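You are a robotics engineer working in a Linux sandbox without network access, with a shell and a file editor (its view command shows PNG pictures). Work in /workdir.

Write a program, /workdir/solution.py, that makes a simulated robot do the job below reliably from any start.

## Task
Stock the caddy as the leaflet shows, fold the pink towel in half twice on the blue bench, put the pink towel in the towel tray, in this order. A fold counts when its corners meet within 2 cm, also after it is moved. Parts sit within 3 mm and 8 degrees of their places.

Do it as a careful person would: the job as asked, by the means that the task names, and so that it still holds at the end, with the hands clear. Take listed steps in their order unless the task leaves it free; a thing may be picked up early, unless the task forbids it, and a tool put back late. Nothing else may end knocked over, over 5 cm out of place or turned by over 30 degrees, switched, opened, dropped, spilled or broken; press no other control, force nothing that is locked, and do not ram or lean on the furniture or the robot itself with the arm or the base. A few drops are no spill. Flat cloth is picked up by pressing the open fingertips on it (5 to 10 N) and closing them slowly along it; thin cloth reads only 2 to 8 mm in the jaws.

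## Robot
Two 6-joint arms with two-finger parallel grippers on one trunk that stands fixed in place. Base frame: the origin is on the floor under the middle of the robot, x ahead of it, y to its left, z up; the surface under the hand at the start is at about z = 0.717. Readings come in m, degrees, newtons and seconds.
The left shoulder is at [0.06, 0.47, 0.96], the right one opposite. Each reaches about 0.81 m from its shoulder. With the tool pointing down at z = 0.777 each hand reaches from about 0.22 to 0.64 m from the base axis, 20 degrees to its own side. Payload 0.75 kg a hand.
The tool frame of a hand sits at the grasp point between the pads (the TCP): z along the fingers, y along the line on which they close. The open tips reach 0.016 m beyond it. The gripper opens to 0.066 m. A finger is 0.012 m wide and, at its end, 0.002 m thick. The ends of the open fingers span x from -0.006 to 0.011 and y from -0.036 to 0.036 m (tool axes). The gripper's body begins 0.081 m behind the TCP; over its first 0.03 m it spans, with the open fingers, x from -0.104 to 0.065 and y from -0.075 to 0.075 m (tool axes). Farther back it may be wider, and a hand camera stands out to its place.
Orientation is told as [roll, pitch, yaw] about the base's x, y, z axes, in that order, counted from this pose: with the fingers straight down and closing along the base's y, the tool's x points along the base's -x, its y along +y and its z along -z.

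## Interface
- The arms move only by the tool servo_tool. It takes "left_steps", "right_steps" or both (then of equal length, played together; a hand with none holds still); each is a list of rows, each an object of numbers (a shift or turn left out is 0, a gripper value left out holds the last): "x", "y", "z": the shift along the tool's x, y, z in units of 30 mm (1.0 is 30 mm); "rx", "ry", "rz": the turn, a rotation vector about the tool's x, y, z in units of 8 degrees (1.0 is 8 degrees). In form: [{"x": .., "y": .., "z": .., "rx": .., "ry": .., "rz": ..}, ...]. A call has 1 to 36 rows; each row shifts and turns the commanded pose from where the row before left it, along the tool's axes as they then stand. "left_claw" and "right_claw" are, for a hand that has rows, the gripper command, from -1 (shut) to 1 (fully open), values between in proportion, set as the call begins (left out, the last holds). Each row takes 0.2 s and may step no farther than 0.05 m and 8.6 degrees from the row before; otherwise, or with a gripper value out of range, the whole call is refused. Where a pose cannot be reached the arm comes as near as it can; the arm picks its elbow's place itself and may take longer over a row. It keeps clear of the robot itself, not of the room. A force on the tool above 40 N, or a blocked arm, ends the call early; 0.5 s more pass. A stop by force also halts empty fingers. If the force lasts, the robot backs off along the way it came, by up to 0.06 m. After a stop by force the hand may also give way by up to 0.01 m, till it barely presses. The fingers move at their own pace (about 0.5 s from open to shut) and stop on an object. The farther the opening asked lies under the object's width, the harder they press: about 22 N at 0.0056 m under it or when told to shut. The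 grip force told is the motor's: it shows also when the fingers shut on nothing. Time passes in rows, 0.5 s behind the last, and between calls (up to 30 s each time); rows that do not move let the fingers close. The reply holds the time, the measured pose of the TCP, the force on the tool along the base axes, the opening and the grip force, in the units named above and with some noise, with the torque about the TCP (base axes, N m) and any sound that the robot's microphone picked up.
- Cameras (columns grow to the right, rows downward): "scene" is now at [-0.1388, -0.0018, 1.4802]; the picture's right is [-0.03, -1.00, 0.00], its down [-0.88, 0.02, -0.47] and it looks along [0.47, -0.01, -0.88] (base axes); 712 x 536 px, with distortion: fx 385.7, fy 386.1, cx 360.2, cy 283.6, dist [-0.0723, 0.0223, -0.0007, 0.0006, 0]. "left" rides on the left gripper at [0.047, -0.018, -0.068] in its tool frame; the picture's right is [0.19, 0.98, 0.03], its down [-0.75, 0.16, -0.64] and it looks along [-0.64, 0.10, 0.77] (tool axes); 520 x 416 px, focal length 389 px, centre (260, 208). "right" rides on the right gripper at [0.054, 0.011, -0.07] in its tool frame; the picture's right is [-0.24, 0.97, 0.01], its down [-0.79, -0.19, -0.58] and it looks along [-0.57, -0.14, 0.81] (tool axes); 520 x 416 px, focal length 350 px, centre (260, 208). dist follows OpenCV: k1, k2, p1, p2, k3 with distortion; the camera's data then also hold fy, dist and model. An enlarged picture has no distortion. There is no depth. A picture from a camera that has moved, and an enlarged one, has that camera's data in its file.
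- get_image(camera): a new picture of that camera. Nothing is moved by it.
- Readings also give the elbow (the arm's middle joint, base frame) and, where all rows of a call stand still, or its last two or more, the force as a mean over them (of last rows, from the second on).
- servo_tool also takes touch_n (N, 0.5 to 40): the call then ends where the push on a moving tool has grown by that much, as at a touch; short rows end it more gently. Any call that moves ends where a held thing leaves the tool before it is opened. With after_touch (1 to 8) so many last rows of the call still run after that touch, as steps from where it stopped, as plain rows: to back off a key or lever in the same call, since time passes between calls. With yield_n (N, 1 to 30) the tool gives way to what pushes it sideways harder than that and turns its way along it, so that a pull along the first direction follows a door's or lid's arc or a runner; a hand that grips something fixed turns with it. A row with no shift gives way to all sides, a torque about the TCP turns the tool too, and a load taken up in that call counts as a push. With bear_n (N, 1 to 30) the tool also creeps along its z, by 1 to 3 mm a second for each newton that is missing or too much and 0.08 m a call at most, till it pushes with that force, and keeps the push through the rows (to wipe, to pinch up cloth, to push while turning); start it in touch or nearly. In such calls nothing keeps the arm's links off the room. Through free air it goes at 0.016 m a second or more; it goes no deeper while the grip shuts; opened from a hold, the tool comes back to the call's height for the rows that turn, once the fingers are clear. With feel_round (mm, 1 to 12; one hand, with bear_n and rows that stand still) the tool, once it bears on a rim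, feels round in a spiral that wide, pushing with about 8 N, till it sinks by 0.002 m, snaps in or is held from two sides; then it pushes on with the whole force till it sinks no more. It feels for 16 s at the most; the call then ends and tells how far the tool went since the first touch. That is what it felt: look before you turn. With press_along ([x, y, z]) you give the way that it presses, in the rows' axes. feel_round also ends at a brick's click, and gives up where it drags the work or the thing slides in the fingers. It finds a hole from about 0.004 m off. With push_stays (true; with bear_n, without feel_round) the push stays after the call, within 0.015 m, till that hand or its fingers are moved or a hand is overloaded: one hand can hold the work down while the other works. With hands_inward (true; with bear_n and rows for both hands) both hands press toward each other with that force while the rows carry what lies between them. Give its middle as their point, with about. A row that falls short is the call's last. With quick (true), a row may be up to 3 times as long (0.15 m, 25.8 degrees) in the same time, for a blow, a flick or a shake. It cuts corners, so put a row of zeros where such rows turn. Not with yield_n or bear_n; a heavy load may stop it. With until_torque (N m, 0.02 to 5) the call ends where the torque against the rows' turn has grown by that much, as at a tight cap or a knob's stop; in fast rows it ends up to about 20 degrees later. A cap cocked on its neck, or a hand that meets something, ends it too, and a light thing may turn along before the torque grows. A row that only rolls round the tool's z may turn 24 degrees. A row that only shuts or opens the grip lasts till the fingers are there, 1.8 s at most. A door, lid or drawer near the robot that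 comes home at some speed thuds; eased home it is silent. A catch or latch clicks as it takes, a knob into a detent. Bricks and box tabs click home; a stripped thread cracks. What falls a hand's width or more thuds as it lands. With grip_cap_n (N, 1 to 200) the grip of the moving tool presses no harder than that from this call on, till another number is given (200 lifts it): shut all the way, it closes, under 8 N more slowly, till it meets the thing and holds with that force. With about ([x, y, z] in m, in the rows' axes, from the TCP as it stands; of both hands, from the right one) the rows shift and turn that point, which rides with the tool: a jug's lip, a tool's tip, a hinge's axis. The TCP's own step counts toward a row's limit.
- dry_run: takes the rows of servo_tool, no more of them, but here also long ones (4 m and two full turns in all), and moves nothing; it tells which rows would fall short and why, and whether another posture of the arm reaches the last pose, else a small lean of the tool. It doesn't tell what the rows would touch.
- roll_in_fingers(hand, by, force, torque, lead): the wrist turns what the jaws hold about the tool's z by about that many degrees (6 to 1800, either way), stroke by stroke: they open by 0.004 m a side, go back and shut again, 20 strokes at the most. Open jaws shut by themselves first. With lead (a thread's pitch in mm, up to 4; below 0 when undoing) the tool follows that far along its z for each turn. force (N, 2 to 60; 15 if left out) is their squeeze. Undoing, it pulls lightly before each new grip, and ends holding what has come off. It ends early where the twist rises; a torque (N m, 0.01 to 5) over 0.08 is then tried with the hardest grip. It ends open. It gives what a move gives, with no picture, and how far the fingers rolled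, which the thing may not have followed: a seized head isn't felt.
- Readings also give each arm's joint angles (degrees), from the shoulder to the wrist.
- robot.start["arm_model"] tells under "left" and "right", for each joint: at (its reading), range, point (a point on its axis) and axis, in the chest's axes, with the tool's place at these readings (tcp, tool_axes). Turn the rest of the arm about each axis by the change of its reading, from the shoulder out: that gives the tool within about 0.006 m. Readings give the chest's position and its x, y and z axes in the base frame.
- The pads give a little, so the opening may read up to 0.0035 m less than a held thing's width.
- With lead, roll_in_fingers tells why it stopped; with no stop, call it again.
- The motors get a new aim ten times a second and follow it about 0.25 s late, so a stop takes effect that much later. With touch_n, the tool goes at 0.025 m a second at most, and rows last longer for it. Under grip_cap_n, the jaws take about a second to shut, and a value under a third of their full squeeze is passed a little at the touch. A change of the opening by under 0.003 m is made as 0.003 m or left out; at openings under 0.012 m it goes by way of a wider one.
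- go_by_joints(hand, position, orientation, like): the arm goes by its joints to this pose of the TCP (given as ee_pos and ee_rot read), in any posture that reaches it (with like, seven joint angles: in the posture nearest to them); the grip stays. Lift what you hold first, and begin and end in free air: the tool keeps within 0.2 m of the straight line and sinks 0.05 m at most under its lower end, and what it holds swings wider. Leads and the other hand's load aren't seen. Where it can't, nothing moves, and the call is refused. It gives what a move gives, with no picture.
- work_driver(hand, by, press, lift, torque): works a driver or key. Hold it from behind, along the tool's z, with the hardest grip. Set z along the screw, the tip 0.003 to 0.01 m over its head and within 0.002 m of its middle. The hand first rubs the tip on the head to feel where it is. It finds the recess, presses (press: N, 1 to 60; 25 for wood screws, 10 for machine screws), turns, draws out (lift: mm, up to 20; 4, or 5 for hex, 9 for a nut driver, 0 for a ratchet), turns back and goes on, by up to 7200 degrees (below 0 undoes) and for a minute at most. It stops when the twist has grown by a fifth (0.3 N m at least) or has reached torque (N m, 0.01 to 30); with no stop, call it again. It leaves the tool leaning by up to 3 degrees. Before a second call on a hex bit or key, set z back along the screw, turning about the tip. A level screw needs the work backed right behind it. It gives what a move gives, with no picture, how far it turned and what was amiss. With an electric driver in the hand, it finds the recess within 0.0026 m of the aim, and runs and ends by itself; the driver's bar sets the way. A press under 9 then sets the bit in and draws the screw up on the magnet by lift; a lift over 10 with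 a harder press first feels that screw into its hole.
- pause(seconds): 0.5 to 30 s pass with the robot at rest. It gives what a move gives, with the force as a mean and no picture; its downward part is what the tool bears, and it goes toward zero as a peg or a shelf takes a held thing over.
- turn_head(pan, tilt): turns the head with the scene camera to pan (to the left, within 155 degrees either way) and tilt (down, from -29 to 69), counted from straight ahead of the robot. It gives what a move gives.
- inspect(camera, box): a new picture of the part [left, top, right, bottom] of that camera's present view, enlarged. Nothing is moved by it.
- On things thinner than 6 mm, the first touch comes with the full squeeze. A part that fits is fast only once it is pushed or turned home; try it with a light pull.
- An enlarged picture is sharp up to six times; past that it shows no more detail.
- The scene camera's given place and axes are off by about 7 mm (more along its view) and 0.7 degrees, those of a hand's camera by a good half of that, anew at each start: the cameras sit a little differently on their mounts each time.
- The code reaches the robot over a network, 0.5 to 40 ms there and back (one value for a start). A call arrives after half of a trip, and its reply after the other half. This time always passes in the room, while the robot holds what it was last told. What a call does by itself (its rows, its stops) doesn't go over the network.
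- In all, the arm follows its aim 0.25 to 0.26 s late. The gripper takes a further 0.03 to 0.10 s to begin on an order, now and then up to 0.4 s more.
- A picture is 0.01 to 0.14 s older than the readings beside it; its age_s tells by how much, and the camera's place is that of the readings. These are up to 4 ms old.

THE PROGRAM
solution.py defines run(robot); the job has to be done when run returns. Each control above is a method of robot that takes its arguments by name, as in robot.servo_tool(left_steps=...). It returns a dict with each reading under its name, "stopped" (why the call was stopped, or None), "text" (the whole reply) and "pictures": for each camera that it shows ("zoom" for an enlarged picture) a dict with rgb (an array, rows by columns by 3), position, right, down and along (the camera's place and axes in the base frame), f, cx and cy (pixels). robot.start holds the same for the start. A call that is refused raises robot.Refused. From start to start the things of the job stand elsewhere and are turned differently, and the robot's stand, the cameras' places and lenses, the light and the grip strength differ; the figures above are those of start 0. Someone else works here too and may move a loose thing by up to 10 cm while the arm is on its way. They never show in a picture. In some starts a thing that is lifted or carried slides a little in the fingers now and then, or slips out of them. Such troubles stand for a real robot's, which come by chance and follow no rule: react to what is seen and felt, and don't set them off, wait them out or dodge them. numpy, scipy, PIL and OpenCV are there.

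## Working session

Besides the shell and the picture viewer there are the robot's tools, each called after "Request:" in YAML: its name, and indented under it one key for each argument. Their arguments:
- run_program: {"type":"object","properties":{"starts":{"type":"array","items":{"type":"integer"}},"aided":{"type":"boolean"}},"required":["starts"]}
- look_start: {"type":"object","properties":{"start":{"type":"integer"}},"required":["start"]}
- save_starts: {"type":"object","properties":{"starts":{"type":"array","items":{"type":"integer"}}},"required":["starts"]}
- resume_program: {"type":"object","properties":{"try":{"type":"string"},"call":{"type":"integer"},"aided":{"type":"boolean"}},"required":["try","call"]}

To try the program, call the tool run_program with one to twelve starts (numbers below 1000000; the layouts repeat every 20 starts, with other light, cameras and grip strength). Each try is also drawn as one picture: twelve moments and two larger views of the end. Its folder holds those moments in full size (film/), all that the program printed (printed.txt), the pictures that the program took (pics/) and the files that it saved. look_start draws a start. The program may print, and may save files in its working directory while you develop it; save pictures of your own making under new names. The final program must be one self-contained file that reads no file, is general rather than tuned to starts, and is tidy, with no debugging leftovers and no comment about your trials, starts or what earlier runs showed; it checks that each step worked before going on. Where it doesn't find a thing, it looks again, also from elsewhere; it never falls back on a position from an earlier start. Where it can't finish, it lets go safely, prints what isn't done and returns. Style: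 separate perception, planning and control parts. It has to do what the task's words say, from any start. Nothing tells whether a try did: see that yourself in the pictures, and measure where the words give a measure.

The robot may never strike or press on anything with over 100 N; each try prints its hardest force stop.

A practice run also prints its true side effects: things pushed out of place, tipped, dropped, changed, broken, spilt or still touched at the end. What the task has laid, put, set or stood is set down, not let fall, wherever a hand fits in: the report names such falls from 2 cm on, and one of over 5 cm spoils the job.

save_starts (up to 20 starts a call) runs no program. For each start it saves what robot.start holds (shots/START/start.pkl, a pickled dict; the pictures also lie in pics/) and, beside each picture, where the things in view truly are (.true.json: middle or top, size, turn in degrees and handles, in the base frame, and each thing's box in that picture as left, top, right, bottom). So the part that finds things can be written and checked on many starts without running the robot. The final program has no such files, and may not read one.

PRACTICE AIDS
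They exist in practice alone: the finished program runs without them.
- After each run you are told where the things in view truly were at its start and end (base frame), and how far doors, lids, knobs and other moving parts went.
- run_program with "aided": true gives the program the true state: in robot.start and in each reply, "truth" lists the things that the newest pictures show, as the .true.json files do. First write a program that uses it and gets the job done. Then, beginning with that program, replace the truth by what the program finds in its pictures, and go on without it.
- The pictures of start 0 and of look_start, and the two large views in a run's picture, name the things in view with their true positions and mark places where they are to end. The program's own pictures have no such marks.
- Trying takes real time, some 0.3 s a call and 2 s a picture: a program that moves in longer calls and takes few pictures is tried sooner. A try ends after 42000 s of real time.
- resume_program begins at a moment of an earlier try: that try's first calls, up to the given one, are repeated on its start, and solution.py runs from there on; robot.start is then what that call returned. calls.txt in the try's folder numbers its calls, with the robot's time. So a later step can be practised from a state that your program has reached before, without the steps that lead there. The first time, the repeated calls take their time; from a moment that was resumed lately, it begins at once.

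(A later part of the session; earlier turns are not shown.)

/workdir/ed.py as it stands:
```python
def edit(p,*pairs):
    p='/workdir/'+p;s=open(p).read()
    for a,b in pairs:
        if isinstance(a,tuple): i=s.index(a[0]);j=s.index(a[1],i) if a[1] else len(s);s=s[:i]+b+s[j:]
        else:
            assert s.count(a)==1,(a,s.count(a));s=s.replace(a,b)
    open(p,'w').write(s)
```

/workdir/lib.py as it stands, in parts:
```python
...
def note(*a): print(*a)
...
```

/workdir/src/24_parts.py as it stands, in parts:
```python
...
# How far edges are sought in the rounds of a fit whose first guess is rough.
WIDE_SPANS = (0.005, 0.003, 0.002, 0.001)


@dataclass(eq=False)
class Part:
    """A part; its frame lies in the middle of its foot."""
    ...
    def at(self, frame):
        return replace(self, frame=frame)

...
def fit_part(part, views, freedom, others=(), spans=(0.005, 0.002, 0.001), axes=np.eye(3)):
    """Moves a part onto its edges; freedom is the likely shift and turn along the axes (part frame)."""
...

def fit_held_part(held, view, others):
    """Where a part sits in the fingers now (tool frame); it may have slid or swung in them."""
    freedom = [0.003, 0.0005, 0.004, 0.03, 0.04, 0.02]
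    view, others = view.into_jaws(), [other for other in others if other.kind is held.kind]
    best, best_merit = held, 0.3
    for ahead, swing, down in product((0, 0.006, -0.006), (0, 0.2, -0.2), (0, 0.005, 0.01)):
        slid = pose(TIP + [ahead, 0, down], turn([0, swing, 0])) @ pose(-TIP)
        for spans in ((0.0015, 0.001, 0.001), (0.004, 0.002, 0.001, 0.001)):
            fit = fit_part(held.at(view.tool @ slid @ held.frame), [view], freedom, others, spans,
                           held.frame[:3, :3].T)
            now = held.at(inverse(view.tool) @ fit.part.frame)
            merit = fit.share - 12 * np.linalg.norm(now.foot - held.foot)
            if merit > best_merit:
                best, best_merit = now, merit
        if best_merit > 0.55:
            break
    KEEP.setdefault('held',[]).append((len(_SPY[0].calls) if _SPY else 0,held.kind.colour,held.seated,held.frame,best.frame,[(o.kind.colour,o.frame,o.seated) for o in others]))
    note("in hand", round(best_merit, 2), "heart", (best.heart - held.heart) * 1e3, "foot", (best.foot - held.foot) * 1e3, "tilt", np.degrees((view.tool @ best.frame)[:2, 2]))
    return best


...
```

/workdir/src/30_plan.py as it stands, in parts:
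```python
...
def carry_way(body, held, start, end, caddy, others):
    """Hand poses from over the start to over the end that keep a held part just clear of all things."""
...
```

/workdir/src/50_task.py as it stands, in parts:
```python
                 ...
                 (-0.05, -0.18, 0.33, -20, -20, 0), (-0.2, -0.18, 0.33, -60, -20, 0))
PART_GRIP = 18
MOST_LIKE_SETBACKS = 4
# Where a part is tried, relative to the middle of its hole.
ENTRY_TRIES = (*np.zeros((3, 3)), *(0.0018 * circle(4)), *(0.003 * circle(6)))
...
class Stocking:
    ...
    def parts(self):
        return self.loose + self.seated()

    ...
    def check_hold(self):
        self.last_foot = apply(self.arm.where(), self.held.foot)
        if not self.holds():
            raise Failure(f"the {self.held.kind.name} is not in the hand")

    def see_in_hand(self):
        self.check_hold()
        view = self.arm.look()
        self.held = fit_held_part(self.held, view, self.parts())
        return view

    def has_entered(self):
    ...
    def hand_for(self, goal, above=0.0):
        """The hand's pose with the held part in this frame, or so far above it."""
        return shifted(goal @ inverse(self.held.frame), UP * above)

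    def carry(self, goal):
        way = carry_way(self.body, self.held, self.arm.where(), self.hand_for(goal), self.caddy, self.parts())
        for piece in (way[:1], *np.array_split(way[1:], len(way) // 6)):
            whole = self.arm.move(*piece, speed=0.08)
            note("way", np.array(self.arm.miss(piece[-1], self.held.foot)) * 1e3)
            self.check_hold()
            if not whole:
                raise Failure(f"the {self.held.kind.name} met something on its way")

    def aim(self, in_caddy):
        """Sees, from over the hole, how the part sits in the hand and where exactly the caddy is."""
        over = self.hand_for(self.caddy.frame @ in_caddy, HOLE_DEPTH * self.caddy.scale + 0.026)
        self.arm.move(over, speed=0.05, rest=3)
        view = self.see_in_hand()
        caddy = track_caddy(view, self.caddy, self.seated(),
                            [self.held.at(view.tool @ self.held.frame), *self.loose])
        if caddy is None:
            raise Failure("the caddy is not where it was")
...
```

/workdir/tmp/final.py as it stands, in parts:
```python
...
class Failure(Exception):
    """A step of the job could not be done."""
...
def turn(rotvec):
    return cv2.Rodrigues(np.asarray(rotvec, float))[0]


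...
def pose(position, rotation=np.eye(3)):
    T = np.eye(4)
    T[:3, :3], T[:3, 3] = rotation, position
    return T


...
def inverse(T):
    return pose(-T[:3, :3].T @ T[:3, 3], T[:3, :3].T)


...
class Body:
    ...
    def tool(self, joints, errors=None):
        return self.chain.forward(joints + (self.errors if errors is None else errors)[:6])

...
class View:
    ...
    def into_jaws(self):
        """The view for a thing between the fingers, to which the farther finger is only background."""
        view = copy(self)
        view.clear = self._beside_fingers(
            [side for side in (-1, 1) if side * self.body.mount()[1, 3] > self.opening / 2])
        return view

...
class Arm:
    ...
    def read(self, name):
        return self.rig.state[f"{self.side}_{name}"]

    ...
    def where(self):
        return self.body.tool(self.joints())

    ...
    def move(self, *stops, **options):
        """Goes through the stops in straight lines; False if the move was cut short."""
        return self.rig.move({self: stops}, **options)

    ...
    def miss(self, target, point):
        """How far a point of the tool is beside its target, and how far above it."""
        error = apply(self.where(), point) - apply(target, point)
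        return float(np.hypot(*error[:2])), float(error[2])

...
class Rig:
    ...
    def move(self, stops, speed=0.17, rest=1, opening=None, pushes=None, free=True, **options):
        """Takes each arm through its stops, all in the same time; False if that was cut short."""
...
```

```bash
cd /workdir && cat > /tmp/e.py <<'E'
from ed import edit
s=open('src/24_parts.py').read()
a=s.index('def fit_held_part');b=s.index("    KEEP.setdefault('held'")
s=s[:a]+'''def fit_held_part(held, view, others):
    """Where a part sits in the fingers now (tool frame); it may have slid or swung in them."""
    freedom = [0.003, 0.0005, 0.004, 0.03, 0.04, 0.02]
    view, others = view.into_jaws(), [other for other in others if other.kind is held.kind]
    falling = -view.tool[2, :3] * [1, 0, 1]
    best, best_merit = held, 0.3
    for ahead, swing, down in (*SMALL_SLIDES, *LARGE_SLIDES):
        slid = pose(TIP, turn([0, swing, 0])) @ pose([ahead, 0, 0] + down * falling - TIP)
        for spans in ((0.0015, 0.001, 0.001), (0.004, 0.002, 0.001, 0.001)):
            fit = fit_part(held.at(view.tool @ slid @ held.frame), [view], freedom, others, spans,
                           held.frame[:3, :3].T)
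            now = held.at(inverse(view.tool) @ fit.part.frame)
            merit = fit.share - min(12 * np.linalg.norm(now.foot - held.foot), 0.15)
            if merit > best_merit:
                best, best_merit = now, merit
        if best_merit > 0.55:
            break
'''+s[b:]
s=s.replace('''WIDE_SPANS = (0.005, 0.003, 0.002, 0.001)
''','''WIDE_SPANS = (0.005, 0.003, 0.002, 0.001)
# How a held part may have moved in the fingers: ahead, swung about their tips, and down.
SMALL_SLIDES = tuple(product((0, 0.006, -0.006), (0, 0.2, -0.2), (0, 0.005, 0.01, 0.015)))
LARGE_SLIDES = tuple(product([0], sorted(np.arange(-1.6, 1.7, 0.2), key=abs), (-0.008, 0, 0.008, 0.016)))
''')
open('src/24_parts.py','w').write(s)
edit('src/50_task.py',('''    def carry(self, goal):
        way = carry_way(self.body, self.held, self.arm.where(), self.hand_for(goal), self.caddy, self.parts())
        for piece in (way[:1], *np.array_split(way[1:], len(way) // 6)):
            whole = self.arm.move(*piece, speed=0.08)
            note("way", np.array(self.arm.miss(piece[-1], self.held.foot)) * 1e3)
            self.check_hold()
            if not whole:
                raise Failure(f"the {self.held.kind.name} met something on its way")
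''','''    def carry(self, goal):
        """Takes the part to over its goal, watching it; where it has slid, the way is planned anew."""
        for _ in range(MOST_LIKE_SETBACKS):
            held = self.held
            for leg in legs_of(carry_way(self.body, held, self.arm.where(), self.hand_for(goal),
                                         self.caddy, self.parts())):
                whole = self.arm.move(*leg, speed=0.08)
                note("way", np.array(self.arm.miss(leg[-1], self.held.foot)) * 1e3)
                self.see_in_hand()
                if not whole:
                    raise Failure(f"the {held.kind.name} met something on its way")
                if np.linalg.norm(self.held.foot - held.foot) > 0.004:
                    break
            else:
                return
        raise Failure(f"the {self.held.kind.name} keeps sliding in the fingers")
'''),('''        self.held = fit_held_part(self.held, view, self.parts())
        return view
''','''        before, self.held = self.held, fit_held_part(self.held, view, self.parts())
        if before.frame[:3, 2] @ self.held.frame[:3, 2] < np.cos(MOST_SWING):
            raise Failure(f"the {before.kind.name} has swung round in the fingers")
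        return view
'''),('''PART_GRIP = 18
''','''PART_GRIP = 18
MOST_SWING = np.radians(22)
'''))
open('src/30_plan.py','a').write('''

def legs_of(way):
    """The way in short legs; one ends after each climb, before the part passes over what rises there."""
    legs = [way[:1], []]
    for before, T in zip(way, way[1:]):
        legs[-1].append(T)
        if T[2, 3] > before[2, 3] + 0.004 or len(legs[-1]) == 4:
            legs.append([])
    return filter(None, legs)
''')
E
PYTHONPATH=. python3 /tmp/e.py; tail -22 src/30_plan.py; cat ex19.py | head -40; cat res.py | head -30
```

```text
    rise = terrain.lift(grid[..., None, :] + clouds(rotations(np.linspace(0, 1, 9)))[stage])
    off_board = (np.abs(local[..., 1]) > CADDY_SIZE[1] / 2 - 0.02) | (local[..., 0] < 0.02 - BOARD_FRONT)
    cost = 1 + ((rise - rise.min()) / 0.01) ** 2 + 8 * off_board
    route = cheapest_route(cost + ndimage.gaussian_filter(cost, 1.0),
                           *(np.unravel_index(d.argmin(), d.shape) for d in (behind, ahead)))
    places = np.vstack([a, ndimage.gaussian_filter1d(grid[route], 1.0, axis=0, mode="nearest")[1:-1], b])
    shares = np.linspace(0, 1, max(len(places) // 2, 10))
    places = np.transpose([np.interp(shares, np.linspace(0, 1, len(places)), p) for p in places.T])
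    turns = rotations(shares)
    heights = places[:, 2] + terrain.lift(places[:, None] + clouds(turns)) + CARRY_CLEARANCE
    return [pose(at_height(place, height) - rotation @ held.middle, rotation)
            for place, height, rotation in zip(places, ndimage.maximum_filter1d(heights, 3), turns)]


def legs_of(way):
    """The way in short legs; one ends after each climb, before the part passes over what rises there."""
    legs = [way[:1], []]
    for before, T in zip(way, way[1:]):
        legs[-1].append(T)
        if T[2, 3] > before[2, 3] + 0.004 or len(legs[-1]) == 4:
            legs.append([])
    return filter(None, legs)
def run(robot):
    rig=resumed(robot)
    for a in(rig.left,rig.right): a.command=np.array(S[a.side][2])
    F=Folding(rig,S['bench'],[]);F.cloth=CLOTH0;F.tray=TRAY0
    F.pinch_right_edge=lambda *a:np.array(S['point']);F.find_cloth=lambda n:0
    call=rig._call;M=CLOTH0.frame[:3,:3];k=[0]
    def spy(arms,*a):
        w=call(arms,*a)
        if rig.right in arms:
            k[0]+=1
            if k[0] in SNAPS: snap(robot,np.array(S['point'])+[0,.05,.05],.14)
            note('tip',mm((apply(rig.right.where(),TIP)-S['point'])@M),'ob',mm((tc()[3]-S['point'])@M)[:2])
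        return w
    rig._call=spy
    F.fold_left()
def fold_way(body,end,yaw,way,stations):
    out=[]
    for short,above,*r in stations:
        dy,ro=np.radians((list(r)+[0,0])[:2])
        out.append(reaching(body,tilted(tips_at(end-short*way+UP*above,yaw+dy),-ro*heading(yaw))))
    return out

START0={'stopped': None, 't': 0.0, 'left_ee_pos': [0.3644, 0.2043, 0.9697], 'left_ee_rot': [0.8, 0.9, -0.3], 'left_force': [0.6, 0.9, -0.4], 'left_torque': [0.01, -0.03, 0.0], 'left_finger_gap': 0.066, 'left_grip_force': 0.1, 'left_joint angles': [41.2, 11.4, 0.0, 92.7, 0.0, 77.2, 40.9], 'left_elbow': [0.1479, 0.3931, 1.2422], 'right_ee_pos': [0.3424, -0.0813, 1.0045], 'right_ee_rot': [-1.2, 0.7, 0.3], 'right_force': [0.5, -0.5, -0.1], 'right_torque': [0.01, -0.03, 0.03], 'right_finger_gap': 0.066, 'right_grip_force': 0.0, 'right_joint angles': [54.0, 26.0, 0.0, 63.8, -0.1, 91.6, 53.7], 'right_elbow': [0.1689, -0.3202, 1.203], 'chest position': [-0.0001, -0.0001, 0.9599], 'chest axes': [[1.0, 0.0, 0.0], [0.0, 1.0, 0.0], [0.0, 0.0, 1.0]], 'head pan, tilt': [-4.1, 61.8], 'pictures': {'scene': {'position': [-0.1387, -0.0049, 1.4803], 'right': [-0.071, -0.9975, 0.0], 'down': [-0.8787, 0.0626, -0.4732], 'along': [0.472, -0.0336, -0.881], 'f': 401.6, 'cx': 351.7, 'cy': 272.6, 'fy': 401.6, 'dist': [-0.076, 0.0149, 0.0005, -0.0006, 0.0], 'model': 'radial', 'age_s': 0.027}, 'right': {'position': [0.288, -0.0699, 1.0731], 'right': [0.2734, 0.9616, 0.0226], 'down': [0.7574, -0.2298, 0.6112], 'along': [0.593, -0.1499, -0.7911], 'f': 344.4, 'cx': 260.0, 'cy': 208.0, 'age_s': 0.028}, 'left': {'position': [0.3123, 0.1833, 1.043], 'right': [-0.2415, 0.9689, -0.0545], 'down': [0.7963, 0.2299, 0.5595], 'along': [0.5547, 0.0918, -0.827], 'f': 397.0, 'cx': 260.0, 'cy': 208.0, 'age_s': 0.03}}, 'arm_model':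 {'left': {'at': [41.17, 11.37, 0.0, 92.7, -0.03, 77.18, 40.87], 'range': [[-175.0, 175.0], [-104.0, 70.0], [0.0, 0.0], [2.0, 178.0], [-175.0, 175.0], [-105.0, 126.0], [-175.0, 175.0]], 'point': [[0.06, 0.47, -0.0481], [0.06, 0.47, 0.0], [0.06, 0.47, 0.0], [0.1485, 0.3926, 0.2824], [0.2945, 0.2649, 0.2337], [0.3675, 0.2011, 0.2094], [0.3658, 0.2026, 0.1047]], 'axis': [[0.0, 0.0, -1.0], [0.6583, 0.7528, 0.0], [0.0, 0.0, 0.0], [0.6583, 0.7528, 0.0], [-0.7302, 0.6385, 0.2432], [0.6584, 0.7527, 0.0006], [0.0161, -0.0149, 0.9998]], 'slides': [False, False, False, False, False, False, False], 'tcp': [0.3644, 0.204, 0.0097], 'tool_axes': [[-0.9999, 0.0044, 0.0154], [0.0046, 0.9999, 0.0148], [-0.0154, 0.0149, -0.9998]]}, 'right': {'at': [54.03, 26.02, 0.0, 63.81, -0.06, 91.56, 53.71], 'range': [[-175.0, 175.0], [-104.0, 70.0], [0.0, 0.0], [2.0, 178.0], [-175.0, 175.0], [-105.0, 126.0], [-175.0, 175.0]], 'point': [[0.06, -0.47, -0.048], [0.06, -0.47, 0.0], [0.06, -0.47, 0.0], [0.1687, -0.3202, 0.2435], [0.2862, -0.1583, 0.2441], [0.3449, -0.0774, 0.2444], [0.3435, -0.0795, 0.1396]], 'axis': [[0.0, 0.0, 1.0], [-0.8093, 0.5874, 0.0], [0.0, 0.0, 0.0], [-0.8093, 0.5874, 0.0], [0.5874, 0.8093, 0.0029], [-0.8093, 0.5874, -0.001], [-0.0135, -0.0203, -0.9997]], 'slides': [False, False, False, False, False, False, False], 'tcp': [0.3423, -0.0814, 0.0447], 'tool_axes': [[-0.9999, -0.0047, 0.0128], [-0.0049, 0.9998, -0.0203], [-0.0127, -0.0203, -0.9997]]}}}
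KEEP0={'left': [0.005870710350096504, 0.0009435791104629289, -0.00430438096501883, -0.026640818059252242, -0.006110896641935032, -0.028348176293943313, 0.0007029220332122933, -0.000663746151728574, -0.0033672158172643645, -0.0021178259391312327, -0.0028637733107611234, -0.005436291801587943], 'caddy': [[[0.9875731751469962, -0.15715986679200328, 0.0, 0.5765745254637316], [0.15715986679200328, 0.9875731751469963, 0.0, 0.27256802445342243], [0.0, 0.0, 1.0, 0.745358647628322], [0.0, 0.0, 0.0, 1.0]], 1.0000746018253683], 'left_balance': [0.8389261744966443, 0.775390440132513, 0.7451191115887515], 'right': [-0.043234330682723296, -0.004195101923570019, 0.005809908990685385, 0.11530913973146717, -0.022859112549704144, 0.012376648557440698, 0.0005368933753281335, -0.000780598714115666, 0.0006465716633028469, 0.0037907090431355452, -0.0016760406225273727, 0.0032391332636074925], 'right_balance': [1.042302218350497, 0.9631165353875412, 1.0352539467600594], 'bench': 0.7133568571845132, 'tc': [[0.6290000000000003, -0.316125000000021, 0.724], [0.6220000000000003, -0.29812500000002096, 0.727], [0.6270000000000003, -0.316125000000021, 0.736], [0.6290000000000003, -0.316125000000021, 0.718]], 'off': [0.00600000000000038, 0.0028749999999790454, 0.0]}
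def resumed(robot):
    now=robot.start;robot.start=START0;rig=Rig(robot);rig.state=now
    KEEP.update({k:(np.array(v) if k!='caddy' else (np.array(v[0]),v[1])) for k,v in KEEP0.items() if k in ('left','right','caddy','left_balance','right_balance','off','bench')})
    for a in(rig.left,rig.right):
        a.command=a.reading()
        if a.side in KEEP: a.body.errors=KEEP[a.side];a.balance=KEEP[a.side+'_balance']
    return rig
CLOTH0=Outline(np.array([[0.356, 0.043, 0.719], [0.356, 0.0445, 0.719], [0.356, 0.046, 0.719], [0.356, 0.0475, 0.719], [0.356, 0.049, 0.719], [0.356, 0.0505, 0.719], [0.356, 0.052, 0.719], [0.356, 0.0535, 0.719], [0.3575, 0.0355, 0.719], [0.3575, 0.037, 0.719], [0.3575, 0.0385, 0.719], [0.3575, 0.04, 0.719], [0.3575, 0.0415, 0.719], [0.3575, 0.043, 0.719], [0.3575, 0.0445, 0.719], [0.3575, 0.046, 0.719], [0.3575, 0.0475, 0.719], [0.3575, 0.049, 0.719], [0.3575, 0.0505, 0.719], [0.3575, 0.052, 0.719], [0.3575, 0.0535, 0.719], [0.3575, 0.055, 0.719], [0.359, 0.0295, 0.719], [0.359, 0.031, 0.719], [0.359, 0.0325, 0.719], [0.359, 0.034, 0.719], [0.359, 0.0355, 0.719], [0.359, 0.037, 0.719], [0.359, 0.0385, 0.719], [0.359, 0.04, 0.719], [0.359, 0.0415, 0.719], [0.359, 0.043, 0.719], [0.359, 0.0445, 0.719], [0.359, 0.046, 0.719], [0.359, 0.0475, 0.719], [0.359, 0.049, 0.719], [0.359, 0.0505, 0.719], [0.359, 0.052, 0.719], [0.359, 0.0535, 0.719], [0.359, 0.055, 0.719], [0.359, 0.0565, 0.719], [0.3605, 0.0265, 0.719], [0.3605, 0.028, 0.719], [0.3605, 0.0295, 0.719], [0.3605, 0.031, 0.719], [0.3605, 0.0325, 0.719], [0.3605, 0.034, 0.719], [0.3605, 0.0355, 0.719], [0.3605, 0.037, 0.719], [0.3605, 0.0385, 0.719], [0.3605, 0.04, 0.719], [0.3605, 0.0415, 0.719], [0.3605, 0.043, 0.719], [0.3605, 0.0445, 0.719], [0.3605, 0.046, 0.719], [0.3605, 0.0475, 0.719],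 [0.3605, 0.049, 0.719], [0.3605, 0.0505, 0.719], [0.3605, 0.052, 0.719], [0.3605, 0.0535, 0.719], [0.3605, 0.055, 0.719], [0.3605, 0.0565, 0.719], [0.3605, 0.058, 0.719], [0.362, 0.022, 0.719], [0.362, 0.0235, 0.719], [0.362, 0.025, 0.719], [0.362, 0.0265, 0.719], [0.362, 0.028, 0.719], [0.362, 0.0295, 0.719], [0.362, 0.031, 0.719], [0.362, 0.0325, 0.719], [0.362, 0.034, 0.719], [0.362, 0.0355, 0.719], [0.362, 0.037, 0.719], [0.362, 0.0385, 0.719], [0.362, 0.04, 0.719], [0.362, 0.0415, 0.719], [0.362, 0.043, 0.719], [0.362, 0.0445, 0.719], [0.362, 0.046, 0.719], [0.362, 0.0475, 0.719], [0.362, 0.049, 0.719], [0.362, 0.0505, 0.719], [0.362, 0.052, 0.719], [0.362, 0.0535, 0.719], [0.362, 0.055, 0.719], [0.362, 0.0565, 0.719], [0.362, 0.058, 0.719], [0.3635, 0.0175, 0.719], [0.3635, 0.019, 0.719], [0.3635, 0.0205, 0.719], [0.3635, 0.022, 0.719], [0.3635, 0.0235, 0.719], [0.3635, 0.025, 0.719], [0.3635, 0.0265, 0.719], [0.3635, 0.028, 0.719], [0.3635, 0.0295, 0.719], [0.3635, 0.031, 0.719], [0.3635, 0.0325, 0.719], [0.3635, 0.034, 0.719], [0.3635, 0.0355, 0.719], [0.3635, 0.037, 0.719], [0.3635, 0.0385, 0.719], [0.3635, 0.04, 0.719], [0.3635, 0.0415, 0.719], [0.3635, 0.043, 0.719], [0.3635, 0.0445, 0.719], [0.3635, 0.046, 0.719], [0.3635, 0.0475, 0.719], [0.3635, 0.049, 0.719], [0.3635, 0.0505, 0.719], [0.3635, 0.052, 0.719], [0.3635, 0.0535, 0.719], [0.3635, 0.055, 0.719], [0.3635, 0.0565, 0.719], [0.3635, 0.058, 0.719], [0.3635, 0.0595, 0.719], [0.365, 0.0115, 0.719], [0.365, 0.013, 0.719], [0.365, 0.0145, 0.719], [0.365, 0.016, 0.719], [0.365, 0.0175, 0.719], [0.365, 0.019, 0.719], [0.365, 0.0205, 0.719], [0.365, 0.022, 0.719], [0.365, 0.0235, 0.719], [0.365, 0.025, 0.719], [0.365, 0.0265, 0.719], [0.365, 0.028, 0.719], [0.365, 0.0295, 0.719], [0.365, 0.031, 0.719], [0.365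, 0.0325, 0.719], [0.365, 0.034, 0.719], [0.365, 0.0355, 0.719], [0.365, 0.037, 0.719], [0.365, 0.0385, 0.719], [0.365, 0.04, 0.719], [0.365, 0.0415, 0.719], [0.365, 0.043, 0.719], [0.365, 0.0445, 0.719], [0.365, 0.046, 0.719], [0.365, 0.0475, 0.719], [0.365, 0.049, 0.719], [0.365, 0.0505, 0.719], [0.365, 0.052, 0.719], [0.365, 0.0535, 0.719], [0.365, 0.055, 0.719], [0.365, 0.0565, 0.719], [0.365, 0.058, 0.719], [0.365, 0.0595, 0.719], [0.3665, 0.0055, 0.719], [0.3665, 0.007, 0.719], [0.3665, 0.0085, 0.719], [0.3665, 0.01, 0.719], [0.3665, 0.0115, 0.719], [0.3665, 0.013, 0.719], [0.3665, 0.0145, 0.719], [0.3665, 0.016, 0.719], [0.3665, 0.0175, 0.719], [0.3665, 0.019, 0.719], [0.3665, 0.0205, 0.719], [0.3665, 0.022, 0.719], [0.3665, 0.0235, 0.719], [0.3665, 0.025, 0.719], [0.3665, 0.0265, 0.719], [0.3665, 0.028, 0.719], [0.3665, 0.0295, 0.719], [0.3665, 0.031, 0.719], [0.3665, 0.0325, 0.719], [0.3665, 0.034, 0.719], [0.3665, 0.0355, 0.719], [0.3665, 0.037, 0.719], [0.3665, 0.0385, 0.719], [0.3665, 0.04, 0.719], [0.3665, 0.0415, 0.719], [0.3665, 0.043, 0.719], [0.3665, 0.0445, 0.719], [0.3665, 0.046, 0.719], [0.3665, 0.0475, 0.719], [0.3665, 0.049, 0.719], [0.3665, 0.0505, 0.719], [0.3665, 0.052, 0.719], [0.3665, 0.0535, 0.719], [0.3665, 0.055, 0.719], [0.3665, 0.0565, 0.719], [0.3665, 0.058, 0.719], [0.3665, 0.0595, 0.719], [0.3665, 0.061, 0.719], [0.368, -0.0065, 0.719], [0.368, -0.005, 0.719], [0.368, -0.0035, 0.719], [0.368, -0.002, 0.719], [0.368, -0.0005, 0.719], [0.368, 0.001, 0.719], [0.368, 0.0025, 0.719], [0.368, 0.004, 0.719], [0.368, 0.0055, 0.719], [0.368, 0.007, 0.719], [0.368, 0.0085, 0.719], [0.368, 0.01, 0.719], [0.368, 0.0115, 0.719], [0.368, 0.013, 0.719], [0.368, 0.0145, 0.719], [0.368, 0.016, 0.719], [0.368, 0.0175, 0.719], [0.368, 0.019, 0.719], [0.368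, 0.0205, 0.719], [0.368, 0.022, 0.719], [0.368, 0.0235, 0.719], [0.368, 0.025, 0.719], [0.368, 0.0265, 0.719], [0.368, 0.028, 0.719], [0.368, 0.0295, 0.719], [0.368, 0.031, 0.719], [0.368, 0.0325, 0.719], [0.368, 0.034, 0.719], [0.368, 0.0355, 0.719], [0.368, 0.037, 0.719], [0.368, 0.0385, 0.719], [0.368, 0.04, 0.719], [0.368, 0.0415, 0.719], [0.368, 0.043, 0.719], [0.368, 0.0445, 0.719], [0.368, 0.046, 0.719], [0.368, 0.0475, 0.719], [0.368, 0.049, 0.719], [0.368, 0.0505, 0.719], [0.368, 0.052, 0.719], [0.368, 0.0535, 0.719], [0.368, 0.055, 0.719], [0.368, 0.0565, 0.719], [0.368, 0.058, 0.719], [0.368, 0.0595, 0.719], [0.368, 0.061, 0.719], [0.3695, -0.0155, 0.719], [0.3695, -0.014, 0.719], [0.3695, -0.0125, 0.719], [0.3695, -0.011, 0.719], [0.3695, -0.0095, 0.719], [0.3695, -0.008, 0.719], [0.3695, -0.0065, 0.719], [0.3695, -0.005, 0.719], [0.3695, -0.0035, 0.719], [0.3695, -0.002, 0.719], [0.3695, -0.0005, 0.719], [0.3695, 0.001, 0.719], [0.3695, 0.0025, 0.719], [0.3695, 0.004, 0.719], [0.3695, 0.0055, 0.719], [0.3695, 0.007, 0.719], [0.3695, 0.0085, 0.719], [0.3695, 0.01, 0.719], [0.3695, 0.0115, 0.719], [0.3695, 0.013, 0.719], [0.3695, 0.0145, 0.719], [0.3695, 0.016, 0.719], [0.3695, 0.0175, 0.719], [0.3695, 0.019, 0.719], [0.3695, 0.0205, 0.719], [0.3695, 0.022, 0.719], [0.3695, 0.0235, 0.719], [0.3695, 0.025, 0.719], [0.3695, 0.0265, 0.719], [0.3695, 0.028, 0.719], [0.3695, 0.0295, 0.719], [0.3695, 0.031, 0.719], [0.3695, 0.0325, 0.719], [0.3695, 0.034, 0.719], [0.3695, 0.0355, 0.719], [0.3695, 0.037, 0.719], [0.3695, 0.0385, 0.719], [0.3695, 0.04, 0.719], [0.3695, 0.0415, 0.719], [0.3695, 0.043, 0.719], [0.3695, 0.0445, 0.719], [0.3695, 0.046, 0.719], [0.3695, 0.0475, 0.719], [0.3695, 0.049, 0.719], [0.3695, 0.0505, 0.719], [0.3695, 0.052, 0.719], [0.3695, 0.0535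, 0.719], [0.3695, 0.055, 0.719], [0.3695, 0.0565, 0.719], [0.3695, 0.058, 0.719], [0.3695, 0.0595, 0.719], [0.3695, 0.061, 0.719], [0.3695, 0.0625, 0.719], [0.371, -0.026, 0.719], [0.371, -0.0245, 0.719], [0.371, -0.023, 0.719], [0.371, -0.0215, 0.719], [0.371, -0.02, 0.719], [0.371, -0.0185, 0.719], [0.371, -0.017, 0.719], [0.371, -0.0155, 0.719], [0.371, -0.014, 0.719], [0.371, -0.0125, 0.719], [0.371, -0.011, 0.719], [0.371, -0.0095, 0.719], [0.371, -0.008, 0.719], [0.371, -0.0065, 0.719], [0.371, -0.005, 0.719], [0.371, -0.0035, 0.719], [0.371, -0.002, 0.719], [0.371, -0.0005, 0.719], [0.371, 0.001, 0.719], [0.371, 0.0025, 0.719], [0.371, 0.004, 0.719], [0.371, 0.0055, 0.719], [0.371, 0.007, 0.719], [0.371, 0.0085, 0.719], [0.371, 0.01, 0.719], [0.371, 0.0115, 0.719], [0.371, 0.013, 0.719], [0.371, 0.0145, 0.719], [0.371, 0.016, 0.719], [0.371, 0.0175, 0.719], [0.371, 0.019, 0.719], [0.371, 0.0205, 0.719], [0.371, 0.022, 0.719], [0.371, 0.0235, 0.719], [0.371, 0.025, 0.719], [0.371, 0.0265, 0.719], [0.371, 0.028, 0.719], [0.371, 0.0295, 0.719], [0.371, 0.031, 0.719], [0.371, 0.0325, 0.719], [0.371, 0.034, 0.719], [0.371, 0.0355, 0.719], [0.371, 0.037, 0.719], [0.371, 0.0385, 0.719], [0.371, 0.04, 0.719], [0.371, 0.0415, 0.719], [0.371, 0.043, 0.719], [0.371, 0.0445, 0.719], [0.371, 0.046, 0.719], [0.371, 0.0475, 0.719], [0.371...
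< truncated lines 53-55 >
...0.4595, 0.732], [0.6635, -0.458, 0.732], [0.6635, -0.4565, 0.732], [0.6635, -0.455, 0.732], [0.6635, -0.4535, 0.732], [0.6635, -0.452, 0.732], [0.6635, -0.4505, 0.732], [0.6635, -0.449, 0.732], [0.6635, -0.4475, 0.732], [0.6635, -0.446, 0.732], [0.6635, -0.4445, 0.732], [0.6635, -0.443, 0.732], [0.6635, -0.4415, 0.732], [0.6635, -0.44, 0.732], [0.6635, -0.4385, 0.732], [0.6635, -0.437, 0.732], [0.6635, -0.4355, 0.732], [0.6635, -0.434, 0.732], [0.6635, -0.4325, 0.732], [0.6635, -0.431, 0.732], [0.6635, -0.4295, 0.732], [0.6635, -0.428, 0.732], [0.6635, -0.4265, 0.732], [0.6635, -0.425, 0.732], [0.6635, -0.4235, 0.732], [0.6635, -0.422, 0.732], [0.6635, -0.4205, 0.732], [0.6635, -0.419, 0.732], [0.6635, -0.4175, 0.732], [0.6635, -0.416, 0.732], [0.6635, -0.4145, 0.732], [0.6635, -0.413, 0.732], [0.6635, -0.4115, 0.732], [0.6635, -0.41, 0.732], [0.6635, -0.4085, 0.732], [0.6635, -0.407, 0.732], [0.6635, -0.4055, 0.732], [0.6635, -0.404, 0.732], [0.6635, -0.4025, 0.732], [0.6635, -0.401, 0.732], [0.6635, -0.3995, 0.732], [0.6635, -0.398, 0.732], [0.6635, -0.3965, 0.732], [0.6635, -0.395, 0.732], [0.6635, -0.3935, 0.732], [0.6635, -0.392, 0.732], [0.6635, -0.3905, 0.732], [0.6635, -0.389, 0.732], [0.6635, -0.3875, 0.732], [0.6635, -0.386, 0.732], [0.6635, -0.3845, 0.732], [0.6635, -0.383, 0.732], [0.6635, -0.3815, 0.732], [0.6635, -0.38, 0.732], [0.6635, -0.3785, 0.732], [0.6635, -0.377, 0.732], [0.6635, -0.3755, 0.732], [0.6635, -0.374, 0.732], [0.6635, -0.3725, 0.732], [0.6635, -0.371, 0.732], [0.6635, -0.3695, 0.732], [0.6635, -0.368, 0.732], [0.6635, -0.3665, 0.732], [0.6635, -0.365, 0.732], [0.6635, -0.3635, 0.732], [0.6635, -0.362, 0.732], [0.6635, -0.3605, 0.732], [0.6635, -0.359, 0.732], [0.6635, -0.3575, 0.732], [0.6635, -0.356, 0.732],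 [0.6635, -0.3545, 0.732], [0.6635, -0.353, 0.732], [0.6635, -0.3515, 0.732], [0.6635, -0.35, 0.732], [0.6635, -0.3485, 0.732], [0.6635, -0.347, 0.732], [0.6635, -0.3455, 0.732], [0.6635, -0.344, 0.732], [0.6635, -0.3425, 0.732], [0.6635, -0.341, 0.732], [0.6635, -0.3395, 0.732], [0.6635, -0.338, 0.732], [0.6635, -0.3365, 0.732], [0.6635, -0.335, 0.732], [0.6635, -0.3335, 0.732], [0.6635, -0.332, 0.732], [0.6635, -0.3305, 0.732], [0.6635, -0.329, 0.732], [0.6635, -0.3275, 0.732], [0.6635, -0.326, 0.732], [0.6635, -0.3245, 0.732], [0.6635, -0.323, 0.732], [0.6635, -0.3215, 0.732], [0.6635, -0.32, 0.732], [0.6635, -0.3185, 0.732], [0.6635, -0.317, 0.732], [0.6635, -0.3155, 0.732], [0.6635, -0.314, 0.732], [0.6635, -0.3125, 0.732], [0.665, -0.4745, 0.732], [0.665, -0.473, 0.732], [0.665, -0.4715, 0.732], [0.665, -0.47, 0.732], [0.665, -0.4685, 0.732], [0.665, -0.467, 0.732], [0.665, -0.4655, 0.732], [0.665, -0.464, 0.732], [0.665, -0.4625, 0.732], [0.665, -0.461, 0.732], [0.665, -0.4595, 0.732], [0.665, -0.458, 0.732], [0.665, -0.4565, 0.732], [0.665, -0.455, 0.732], [0.665, -0.4535, 0.732], [0.665, -0.452, 0.732], [0.665, -0.4505, 0.732], [0.665, -0.449, 0.732], [0.665, -0.4475, 0.732], [0.665, -0.446, 0.732], [0.665, -0.4445, 0.732], [0.665, -0.443, 0.732], [0.665, -0.4415, 0.732], [0.665, -0.44, 0.732], [0.665, -0.4385, 0.732], [0.665, -0.437, 0.732], [0.665, -0.4355, 0.732], [0.665, -0.434, 0.732], [0.665, -0.4325, 0.732], [0.665, -0.431, 0.732], [0.665, -0.4295, 0.732], [0.665, -0.428, 0.732], [0.665, -0.4265, 0.732], [0.665, -0.425, 0.732], [0.665, -0.4235, 0.732], [0.665, -0.422, 0.732], [0.665, -0.4205, 0.732], [0.665, -0.419, 0.732], [0.665, -0.4175, 0.732], [0.665, -0.416, 0.732], [0.665, -0.4145, 0.732], [0.665, -0.413, 0.732], [0.665, -0.4115, 0.732], [0.665, -0.41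, 0.732], [0.665, -0.4085, 0.732], [0.665, -0.407, 0.732], [0.665, -0.4055, 0.732], [0.665, -0.404, 0.732], [0.665, -0.4025, 0.732], [0.665, -0.401, 0.732], [0.665, -0.3995, 0.732], [0.665, -0.398, 0.732], [0.665, -0.3965, 0.732], [0.665, -0.395, 0.732], [0.665, -0.3935, 0.732], [0.665, -0.392, 0.732], [0.665, -0.3905, 0.732], [0.665, -0.389, 0.732], [0.665, -0.3875, 0.732], [0.665, -0.386, 0.732], [0.665, -0.3845, 0.732], [0.665, -0.383, 0.732], [0.665, -0.3815, 0.732], [0.665, -0.38, 0.732], [0.665, -0.3785, 0.732], [0.665, -0.377, 0.732], [0.665, -0.3755, 0.732], [0.665, -0.374, 0.732], [0.665, -0.3725, 0.732], [0.665, -0.371, 0.732], [0.665, -0.3695, 0.732], [0.665, -0.368, 0.732], [0.665, -0.3665, 0.732], [0.665, -0.365, 0.732], [0.665, -0.3635, 0.732], [0.665, -0.362, 0.732], [0.665, -0.3605, 0.732], [0.665, -0.359, 0.732], [0.665, -0.3575, 0.732], [0.665, -0.356, 0.732], [0.665, -0.3545, 0.732], [0.665, -0.353, 0.732], [0.665, -0.3515, 0.732], [0.665, -0.35, 0.732], [0.665, -0.3485, 0.732], [0.665, -0.347, 0.732], [0.665, -0.3455, 0.732], [0.665, -0.344, 0.732], [0.665, -0.3425, 0.732], [0.665, -0.341, 0.732], [0.665, -0.3395, 0.732], [0.665, -0.338, 0.732], [0.665, -0.3365, 0.732], [0.665, -0.335, 0.732], [0.665, -0.3335, 0.732], [0.665, -0.332, 0.732], [0.665, -0.3305, 0.732], [0.665, -0.329, 0.732], [0.6665, -0.4745, 0.732], [0.6665, -0.473, 0.732], [0.6665, -0.4715, 0.732], [0.6665, -0.47, 0.732], [0.6665, -0.4685, 0.732], [0.6665, -0.467, 0.732], [0.6665, -0.4655, 0.732], [0.6665, -0.464, 0.732], [0.6665, -0.4625, 0.732], [0.6665, -0.461, 0.732], [0.6665, -0.4595, 0.732], [0.6665, -0.458, 0.732], [0.6665, -0.4565, 0.732], [0.6665, -0.455, 0.732], [0.6665, -0.4535, 0.732], [0.6665, -0.452, 0.732], [0.6665, -0.4505, 0.732], [0.6665, -0.449, 0.732], [0.6665, -0.4475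, 0.732], [0.6665, -0.446, 0.732], [0.6665, -0.4445, 0.732], [0.6665, -0.443, 0.732], [0.6665, -0.4415, 0.732], [0.6665, -0.44, 0.732], [0.6665, -0.4385, 0.732], [0.6665, -0.437, 0.732], [0.6665, -0.4355, 0.732], [0.6665, -0.434, 0.732], [0.6665, -0.4325, 0.732], [0.6665, -0.431, 0.732], [0.6665, -0.4295, 0.732], [0.6665, -0.428, 0.732], [0.6665, -0.4265, 0.732], [0.6665, -0.425, 0.732], [0.6665, -0.4235, 0.732], [0.6665, -0.422, 0.732], [0.6665, -0.4205, 0.732], [0.6665, -0.419, 0.732], [0.6665, -0.4175, 0.732], [0.6665, -0.416, 0.732], [0.6665, -0.4145, 0.732], [0.6665, -0.413, 0.732], [0.6665, -0.4115, 0.732], [0.6665, -0.41, 0.732], [0.6665, -0.4085, 0.732], [0.6665, -0.407, 0.732], [0.6665, -0.4055, 0.732], [0.6665, -0.404, 0.732], [0.6665, -0.4025, 0.732], [0.6665, -0.401, 0.732], [0.6665, -0.3995, 0.732], [0.6665, -0.398, 0.732], [0.6665, -0.3965, 0.732], [0.6665, -0.395, 0.732], [0.6665, -0.3935, 0.732], [0.6665, -0.392, 0.732], [0.6665, -0.3905, 0.732], [0.6665, -0.389, 0.732], [0.6665, -0.3875, 0.732], [0.6665, -0.386, 0.732], [0.6665, -0.3845, 0.732], [0.6665, -0.383, 0.732], [0.6665, -0.3815, 0.732], [0.6665, -0.38, 0.732], [0.6665, -0.3785, 0.732], [0.6665, -0.377, 0.732], [0.6665, -0.3755, 0.732], [0.6665, -0.374, 0.732], [0.6665, -0.3725, 0.732], [0.6665, -0.371, 0.732], [0.6665, -0.3695, 0.732], [0.6665, -0.368, 0.732], [0.6665, -0.3665, 0.732], [0.6665, -0.365, 0.732], [0.6665, -0.3635, 0.732], [0.6665, -0.362, 0.732], [0.6665, -0.3605, 0.732], [0.6665, -0.359, 0.732], [0.6665, -0.3575, 0.732], [0.6665, -0.356, 0.732], [0.6665, -0.3545, 0.732], [0.6665, -0.353, 0.732], [0.6665, -0.3515, 0.732], [0.6665, -0.35, 0.732], [0.6665, -0.3485, 0.732], [0.668, -0.473, 0.732], [0.668, -0.4715, 0.732], [0.668, -0.47, 0.732], [0.668, -0.4685, 0.732], [0.668, -0.467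, 0.732], [0.668, -0.4655, 0.732], [0.668, -0.464, 0.732], [0.668, -0.4625, 0.732], [0.668, -0.461, 0.732], [0.668, -0.4595, 0.732], [0.668, -0.458, 0.732], [0.668, -0.4565, 0.732], [0.668, -0.455, 0.732], [0.668, -0.4535, 0.732], [0.668, -0.452, 0.732], [0.668, -0.4505, 0.732], [0.668, -0.449, 0.732], [0.668, -0.4475, 0.732], [0.668, -0.446, 0.732], [0.668, -0.4445, 0.732], [0.668, -0.443, 0.732], [0.668, -0.4415, 0.732], [0.668, -0.44, 0.732], [0.668, -0.4385, 0.732], [0.668, -0.437, 0.732], [0.668, -0.4355, 0.732], [0.668, -0.434, 0.732], [0.668, -0.4325, 0.732], [0.668, -0.431, 0.732], [0.668, -0.4295, 0.732], [0.668, -0.428, 0.732], [0.668, -0.4265, 0.732], [0.668, -0.425, 0.732], [0.668, -0.4235, 0.732], [0.668, -0.422, 0.732], [0.668, -0.4205, 0.732], [0.668, -0.419, 0.732], [0.668, -0.4175, 0.732], [0.668, -0.416, 0.732], [0.668, -0.4145, 0.732], [0.668, -0.413, 0.732], [0.668, -0.4115, 0.732], [0.668, -0.41, 0.732], [0.668, -0.4085, 0.732], [0.668, -0.407, 0.732], [0.668, -0.4055, 0.732], [0.668, -0.404, 0.732], [0.668, -0.4025, 0.732], [0.668, -0.401, 0.732], [0.668, -0.3995, 0.732], [0.668, -0.398, 0.732], [0.668, -0.3965, 0.732], [0.668, -0.395, 0.732], [0.668, -0.3935, 0.732], [0.668, -0.392, 0.732], [0.668, -0.3905, 0.732], [0.668, -0.389, 0.732], [0.668, -0.3875, 0.732], [0.668, -0.386, 0.732], [0.668, -0.3845, 0.732], [0.668, -0.383, 0.732], [0.668, -0.3815, 0.732], [0.668, -0.38, 0.732], [0.668, -0.3785, 0.732], [0.668, -0.377, 0.732], [0.668, -0.3755, 0.732], [0.668, -0.374, 0.732], [0.668, -0.3725, 0.732], [0.668, -0.371, 0.732], [0.668, -0.3695, 0.732], [0.668, -0.368, 0.732], [0.668, -0.3665, 0.732], [0.668, -0.365, 0.732], [0.668, -0.3635, 0.732], [0.668, -0.362, 0.732], [0.668, -0.3605, 0.732], [0.6695, -0.473, 0.732], [0.6695, -0.4715, 0.732], [0.6695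, -0.47, 0.732], [0.6695, -0.4685, 0.732], [0.6695, -0.467, 0.732], [0.6695, -0.4655, 0.732], [0.6695, -0.464, 0.732], [0.6695, -0.4625, 0.732], [0.6695, -0.461, 0.732], [0.6695, -0.4595, 0.732], [0.6695, -0.458, 0.732], [0.6695, -0.4565, 0.732], [0.6695, -0.455, 0.732], [0.6695, -0.4535, 0.732], [0.6695, -0.452, 0.732], [0.6695, -0.4505, 0.732], [0.6695, -0.449, 0.732], [0.6695, -0.4475, 0.732], [0.6695, -0.446, 0.732], [0.6695, -0.4445, 0.732], [0.6695, -0.443, 0.732], [0.6695, -0.4415, 0.732], [0.6695, -0.44, 0.732], [0.6695, -0.4385, 0.732], [0.6695, -0.437, 0.732], [0.6695, -0.4355, 0.732], [0.6695, -0.434, 0.732], [0.6695, -0.4325, 0.732], [0.6695, -0.431, 0.732], [0.6695, -0.4295, 0.732], [0.6695, -0.428, 0.732], [0.6695, -0.4265, 0.732], [0.6695, -0.425, 0.732], [0.6695, -0.4235, 0.732], [0.6695, -0.422, 0.732], [0.6695, -0.4205, 0.732], [0.6695, -0.419, 0.732], [0.6695, -0.4175, 0.732], [0.6695, -0.416, 0.732], [0.6695, -0.4145, 0.732], [0.6695, -0.413, 0.732], [0.6695, -0.4115, 0.732], [0.6695, -0.41, 0.732], [0.6695, -0.4085, 0.732], [0.6695, -0.407, 0.732], [0.6695, -0.4055, 0.732], [0.6695, -0.404, 0.732], [0.6695, -0.4025, 0.732], [0.6695, -0.401, 0.732], [0.6695, -0.3995, 0.732], [0.6695, -0.398, 0.732], [0.6695, -0.3965, 0.732], [0.6695, -0.395, 0.732], [0.6695, -0.3935, 0.732], [0.6695, -0.392, 0.732], [0.6695, -0.3905, 0.732], [0.6695, -0.389, 0.732], [0.6695, -0.3875, 0.732], [0.6695, -0.386, 0.732], [0.6695, -0.3845, 0.732], [0.6695, -0.383, 0.732], [0.6695, -0.3815, 0.732], [0.6695, -0.38, 0.732], [0.6695, -0.3785, 0.732], [0.6695, -0.377, 0.732], [0.671, -0.4715, 0.732], [0.671, -0.47, 0.732], [0.671, -0.4685, 0.732], [0.671, -0.467, 0.732], [0.671, -0.4655, 0.732], [0.671, -0.464, 0.732], [0.671, -0.4625, 0.732], [0.671, -0.461, 0.732], [0.671, -0.4595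, 0.732], [0.671, -0.458, 0.732], [0.671, -0.4565, 0.732], [0.671, -0.455, 0.732], [0.671, -0.4535, 0.732], [0.671, -0.452, 0.732], [0.671, -0.4505, 0.732], [0.671, -0.449, 0.732], [0.671, -0.4475, 0.732], [0.671, -0.446, 0.732], [0.671, -0.4445, 0.732], [0.671, -0.443, 0.732], [0.671, -0.4415, 0.732], [0.671, -0.44, 0.732], [0.671, -0.4385, 0.732], [0.671, -0.437, 0.732], [0.671, -0.4355, 0.732], [0.671, -0.434, 0.732], [0.671, -0.4325, 0.732], [0.671, -0.431, 0.732], [0.671, -0.4295, 0.732], [0.671, -0.428, 0.732], [0.671, -0.4265, 0.732], [0.671, -0.425, 0.732], [0.671, -0.4235, 0.732], [0.671, -0.422, 0.732], [0.671, -0.4205, 0.732], [0.671, -0.419, 0.732], [0.671, -0.4175, 0.732], [0.671, -0.416, 0.732], [0.671, -0.4145, 0.732], [0.671, -0.413, 0.732], [0.671, -0.4115, 0.732], [0.671, -0.41, 0.732], [0.671, -0.4085, 0.732], [0.671, -0.407, 0.732], [0.671, -0.4055, 0.732], [0.671, -0.404, 0.732], [0.671, -0.4025, 0.732], [0.671, -0.401, 0.732], [0.671, -0.3995, 0.732], [0.671, -0.398, 0.732], [0.671, -0.3965, 0.732], [0.671, -0.395, 0.732], [0.671, -0.3935, 0.732], [0.671, -0.3905, 0.732], [0.6725, -0.4715, 0.732], [0.6725, -0.47, 0.732], [0.6725, -0.4685, 0.732], [0.6725, -0.467, 0.732], [0.6725, -0.4655, 0.732], [0.6725, -0.464, 0.732], [0.6725, -0.4625, 0.732], [0.6725, -0.461, 0.732], [0.6725, -0.4595, 0.732], [0.6725, -0.458, 0.732], [0.6725, -0.4565, 0.732], [0.6725, -0.455, 0.732], [0.6725, -0.4535, 0.732], [0.6725, -0.452, 0.732], [0.6725, -0.4505, 0.732], [0.6725, -0.449, 0.732], [0.6725, -0.4475, 0.732], [0.6725, -0.446, 0.732], [0.6725, -0.4445, 0.732], [0.6725, -0.443, 0.732], [0.6725, -0.4415, 0.732], [0.6725, -0.44, 0.732], [0.6725, -0.4385, 0.732], [0.6725, -0.437, 0.732], [0.6725, -0.4355, 0.732], [0.6725, -0.434, 0.732], [0.6725, -0.4325, 0.732], [0.6725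, -0.431, 0.732], [0.6725, -0.4295, 0.732], [0.6725, -0.428, 0.732], [0.6725, -0.4265, 0.732], [0.6725, -0.425, 0.732], [0.6725, -0.4235, 0.732], [0.6725, -0.422, 0.732], [0.6725, -0.4205, 0.732], [0.6725, -0.419, 0.732], [0.6725, -0.4175, 0.732], [0.6725, -0.416, 0.732], [0.6725, -0.4145, 0.732], [0.6725, -0.413, 0.732], [0.6725, -0.4115, 0.732], [0.6725, -0.41, 0.732], [0.6725, -0.4085, 0.732], [0.6725, -0.407, 0.732], [0.6725, -0.4055, 0.732], [0.6725, -0.404, 0.732], [0.6725, -0.4025, 0.732], [0.674, -0.47, 0.732], [0.674, -0.4685, 0.732], [0.674, -0.467, 0.732], [0.674, -0.4655, 0.732], [0.674, -0.464, 0.732], [0.674, -0.4625, 0.732], [0.674, -0.461, 0.732], [0.674, -0.4595, 0.732], [0.674, -0.458, 0.732], [0.674, -0.4565, 0.732], [0.674, -0.455, 0.732], [0.674, -0.4535, 0.732], [0.674, -0.452, 0.732], [0.674, -0.4505, 0.732], [0.674, -0.449, 0.732], [0.674, -0.4475, 0.732], [0.674, -0.446, 0.732], [0.674, -0.4445, 0.732], [0.674, -0.443, 0.732], [0.674, -0.4415, 0.732], [0.674, -0.44, 0.732], [0.674, -0.4385, 0.732], [0.674, -0.437, 0.732], [0.674, -0.4355, 0.732], [0.674, -0.434, 0.732], [0.674, -0.4325, 0.732], [0.674, -0.431, 0.732], [0.674, -0.4295, 0.732], [0.674, -0.428, 0.732], [0.674, -0.4265, 0.732], [0.674, -0.425, 0.732], [0.674, -0.4235, 0.732], [0.674, -0.422, 0.732], [0.674, -0.4205, 0.732], [0.674, -0.419, 0.732], [0.674, -0.4175, 0.732], [0.674, -0.416, 0.732], [0.6755, -0.4685, 0.732], [0.6755, -0.467, 0.732], [0.6755, -0.4655, 0.732], [0.6755, -0.464, 0.732], [0.6755, -0.4625, 0.732], [0.6755, -0.461, 0.732], [0.6755, -0.4595, 0.732], [0.6755, -0.458, 0.732], [0.6755, -0.4565, 0.732], [0.6755, -0.455, 0.732], [0.6755, -0.4535, 0.732], [0.6755, -0.452, 0.732], [0.6755, -0.4505, 0.732], [0.6755, -0.449, 0.732], [0.6755, -0.4475, 0.732], [0.6755, -0.446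, 0.732], [0.6755, -0.4445, 0.732], [0.6755, -0.443, 0.732], [0.6755, -0.4415, 0.732], [0.6755, -0.44, 0.732], [0.6755, -0.4385, 0.732], [0.6755, -0.437, 0.732], [0.6755, -0.4355, 0.732], [0.6755, -0.434, 0.732], [0.6755, -0.4325, 0.732], [0.6755, -0.431, 0.732], [0.677, -0.4655, 0.732], [0.677, -0.464, 0.732], [0.677, -0.4625, 0.732], [0.677, -0.461, 0.732], [0.677, -0.4595, 0.732], [0.677, -0.458, 0.732], [0.677, -0.4565, 0.732], [0.677, -0.455, 0.732], [0.677, -0.4535, 0.732], [0.677, -0.452, 0.732], [0.677, -0.4505, 0.732], [0.677, -0.449, 0.732], [0.677, -0.4475, 0.732]]),np.zeros((0,3)))
```

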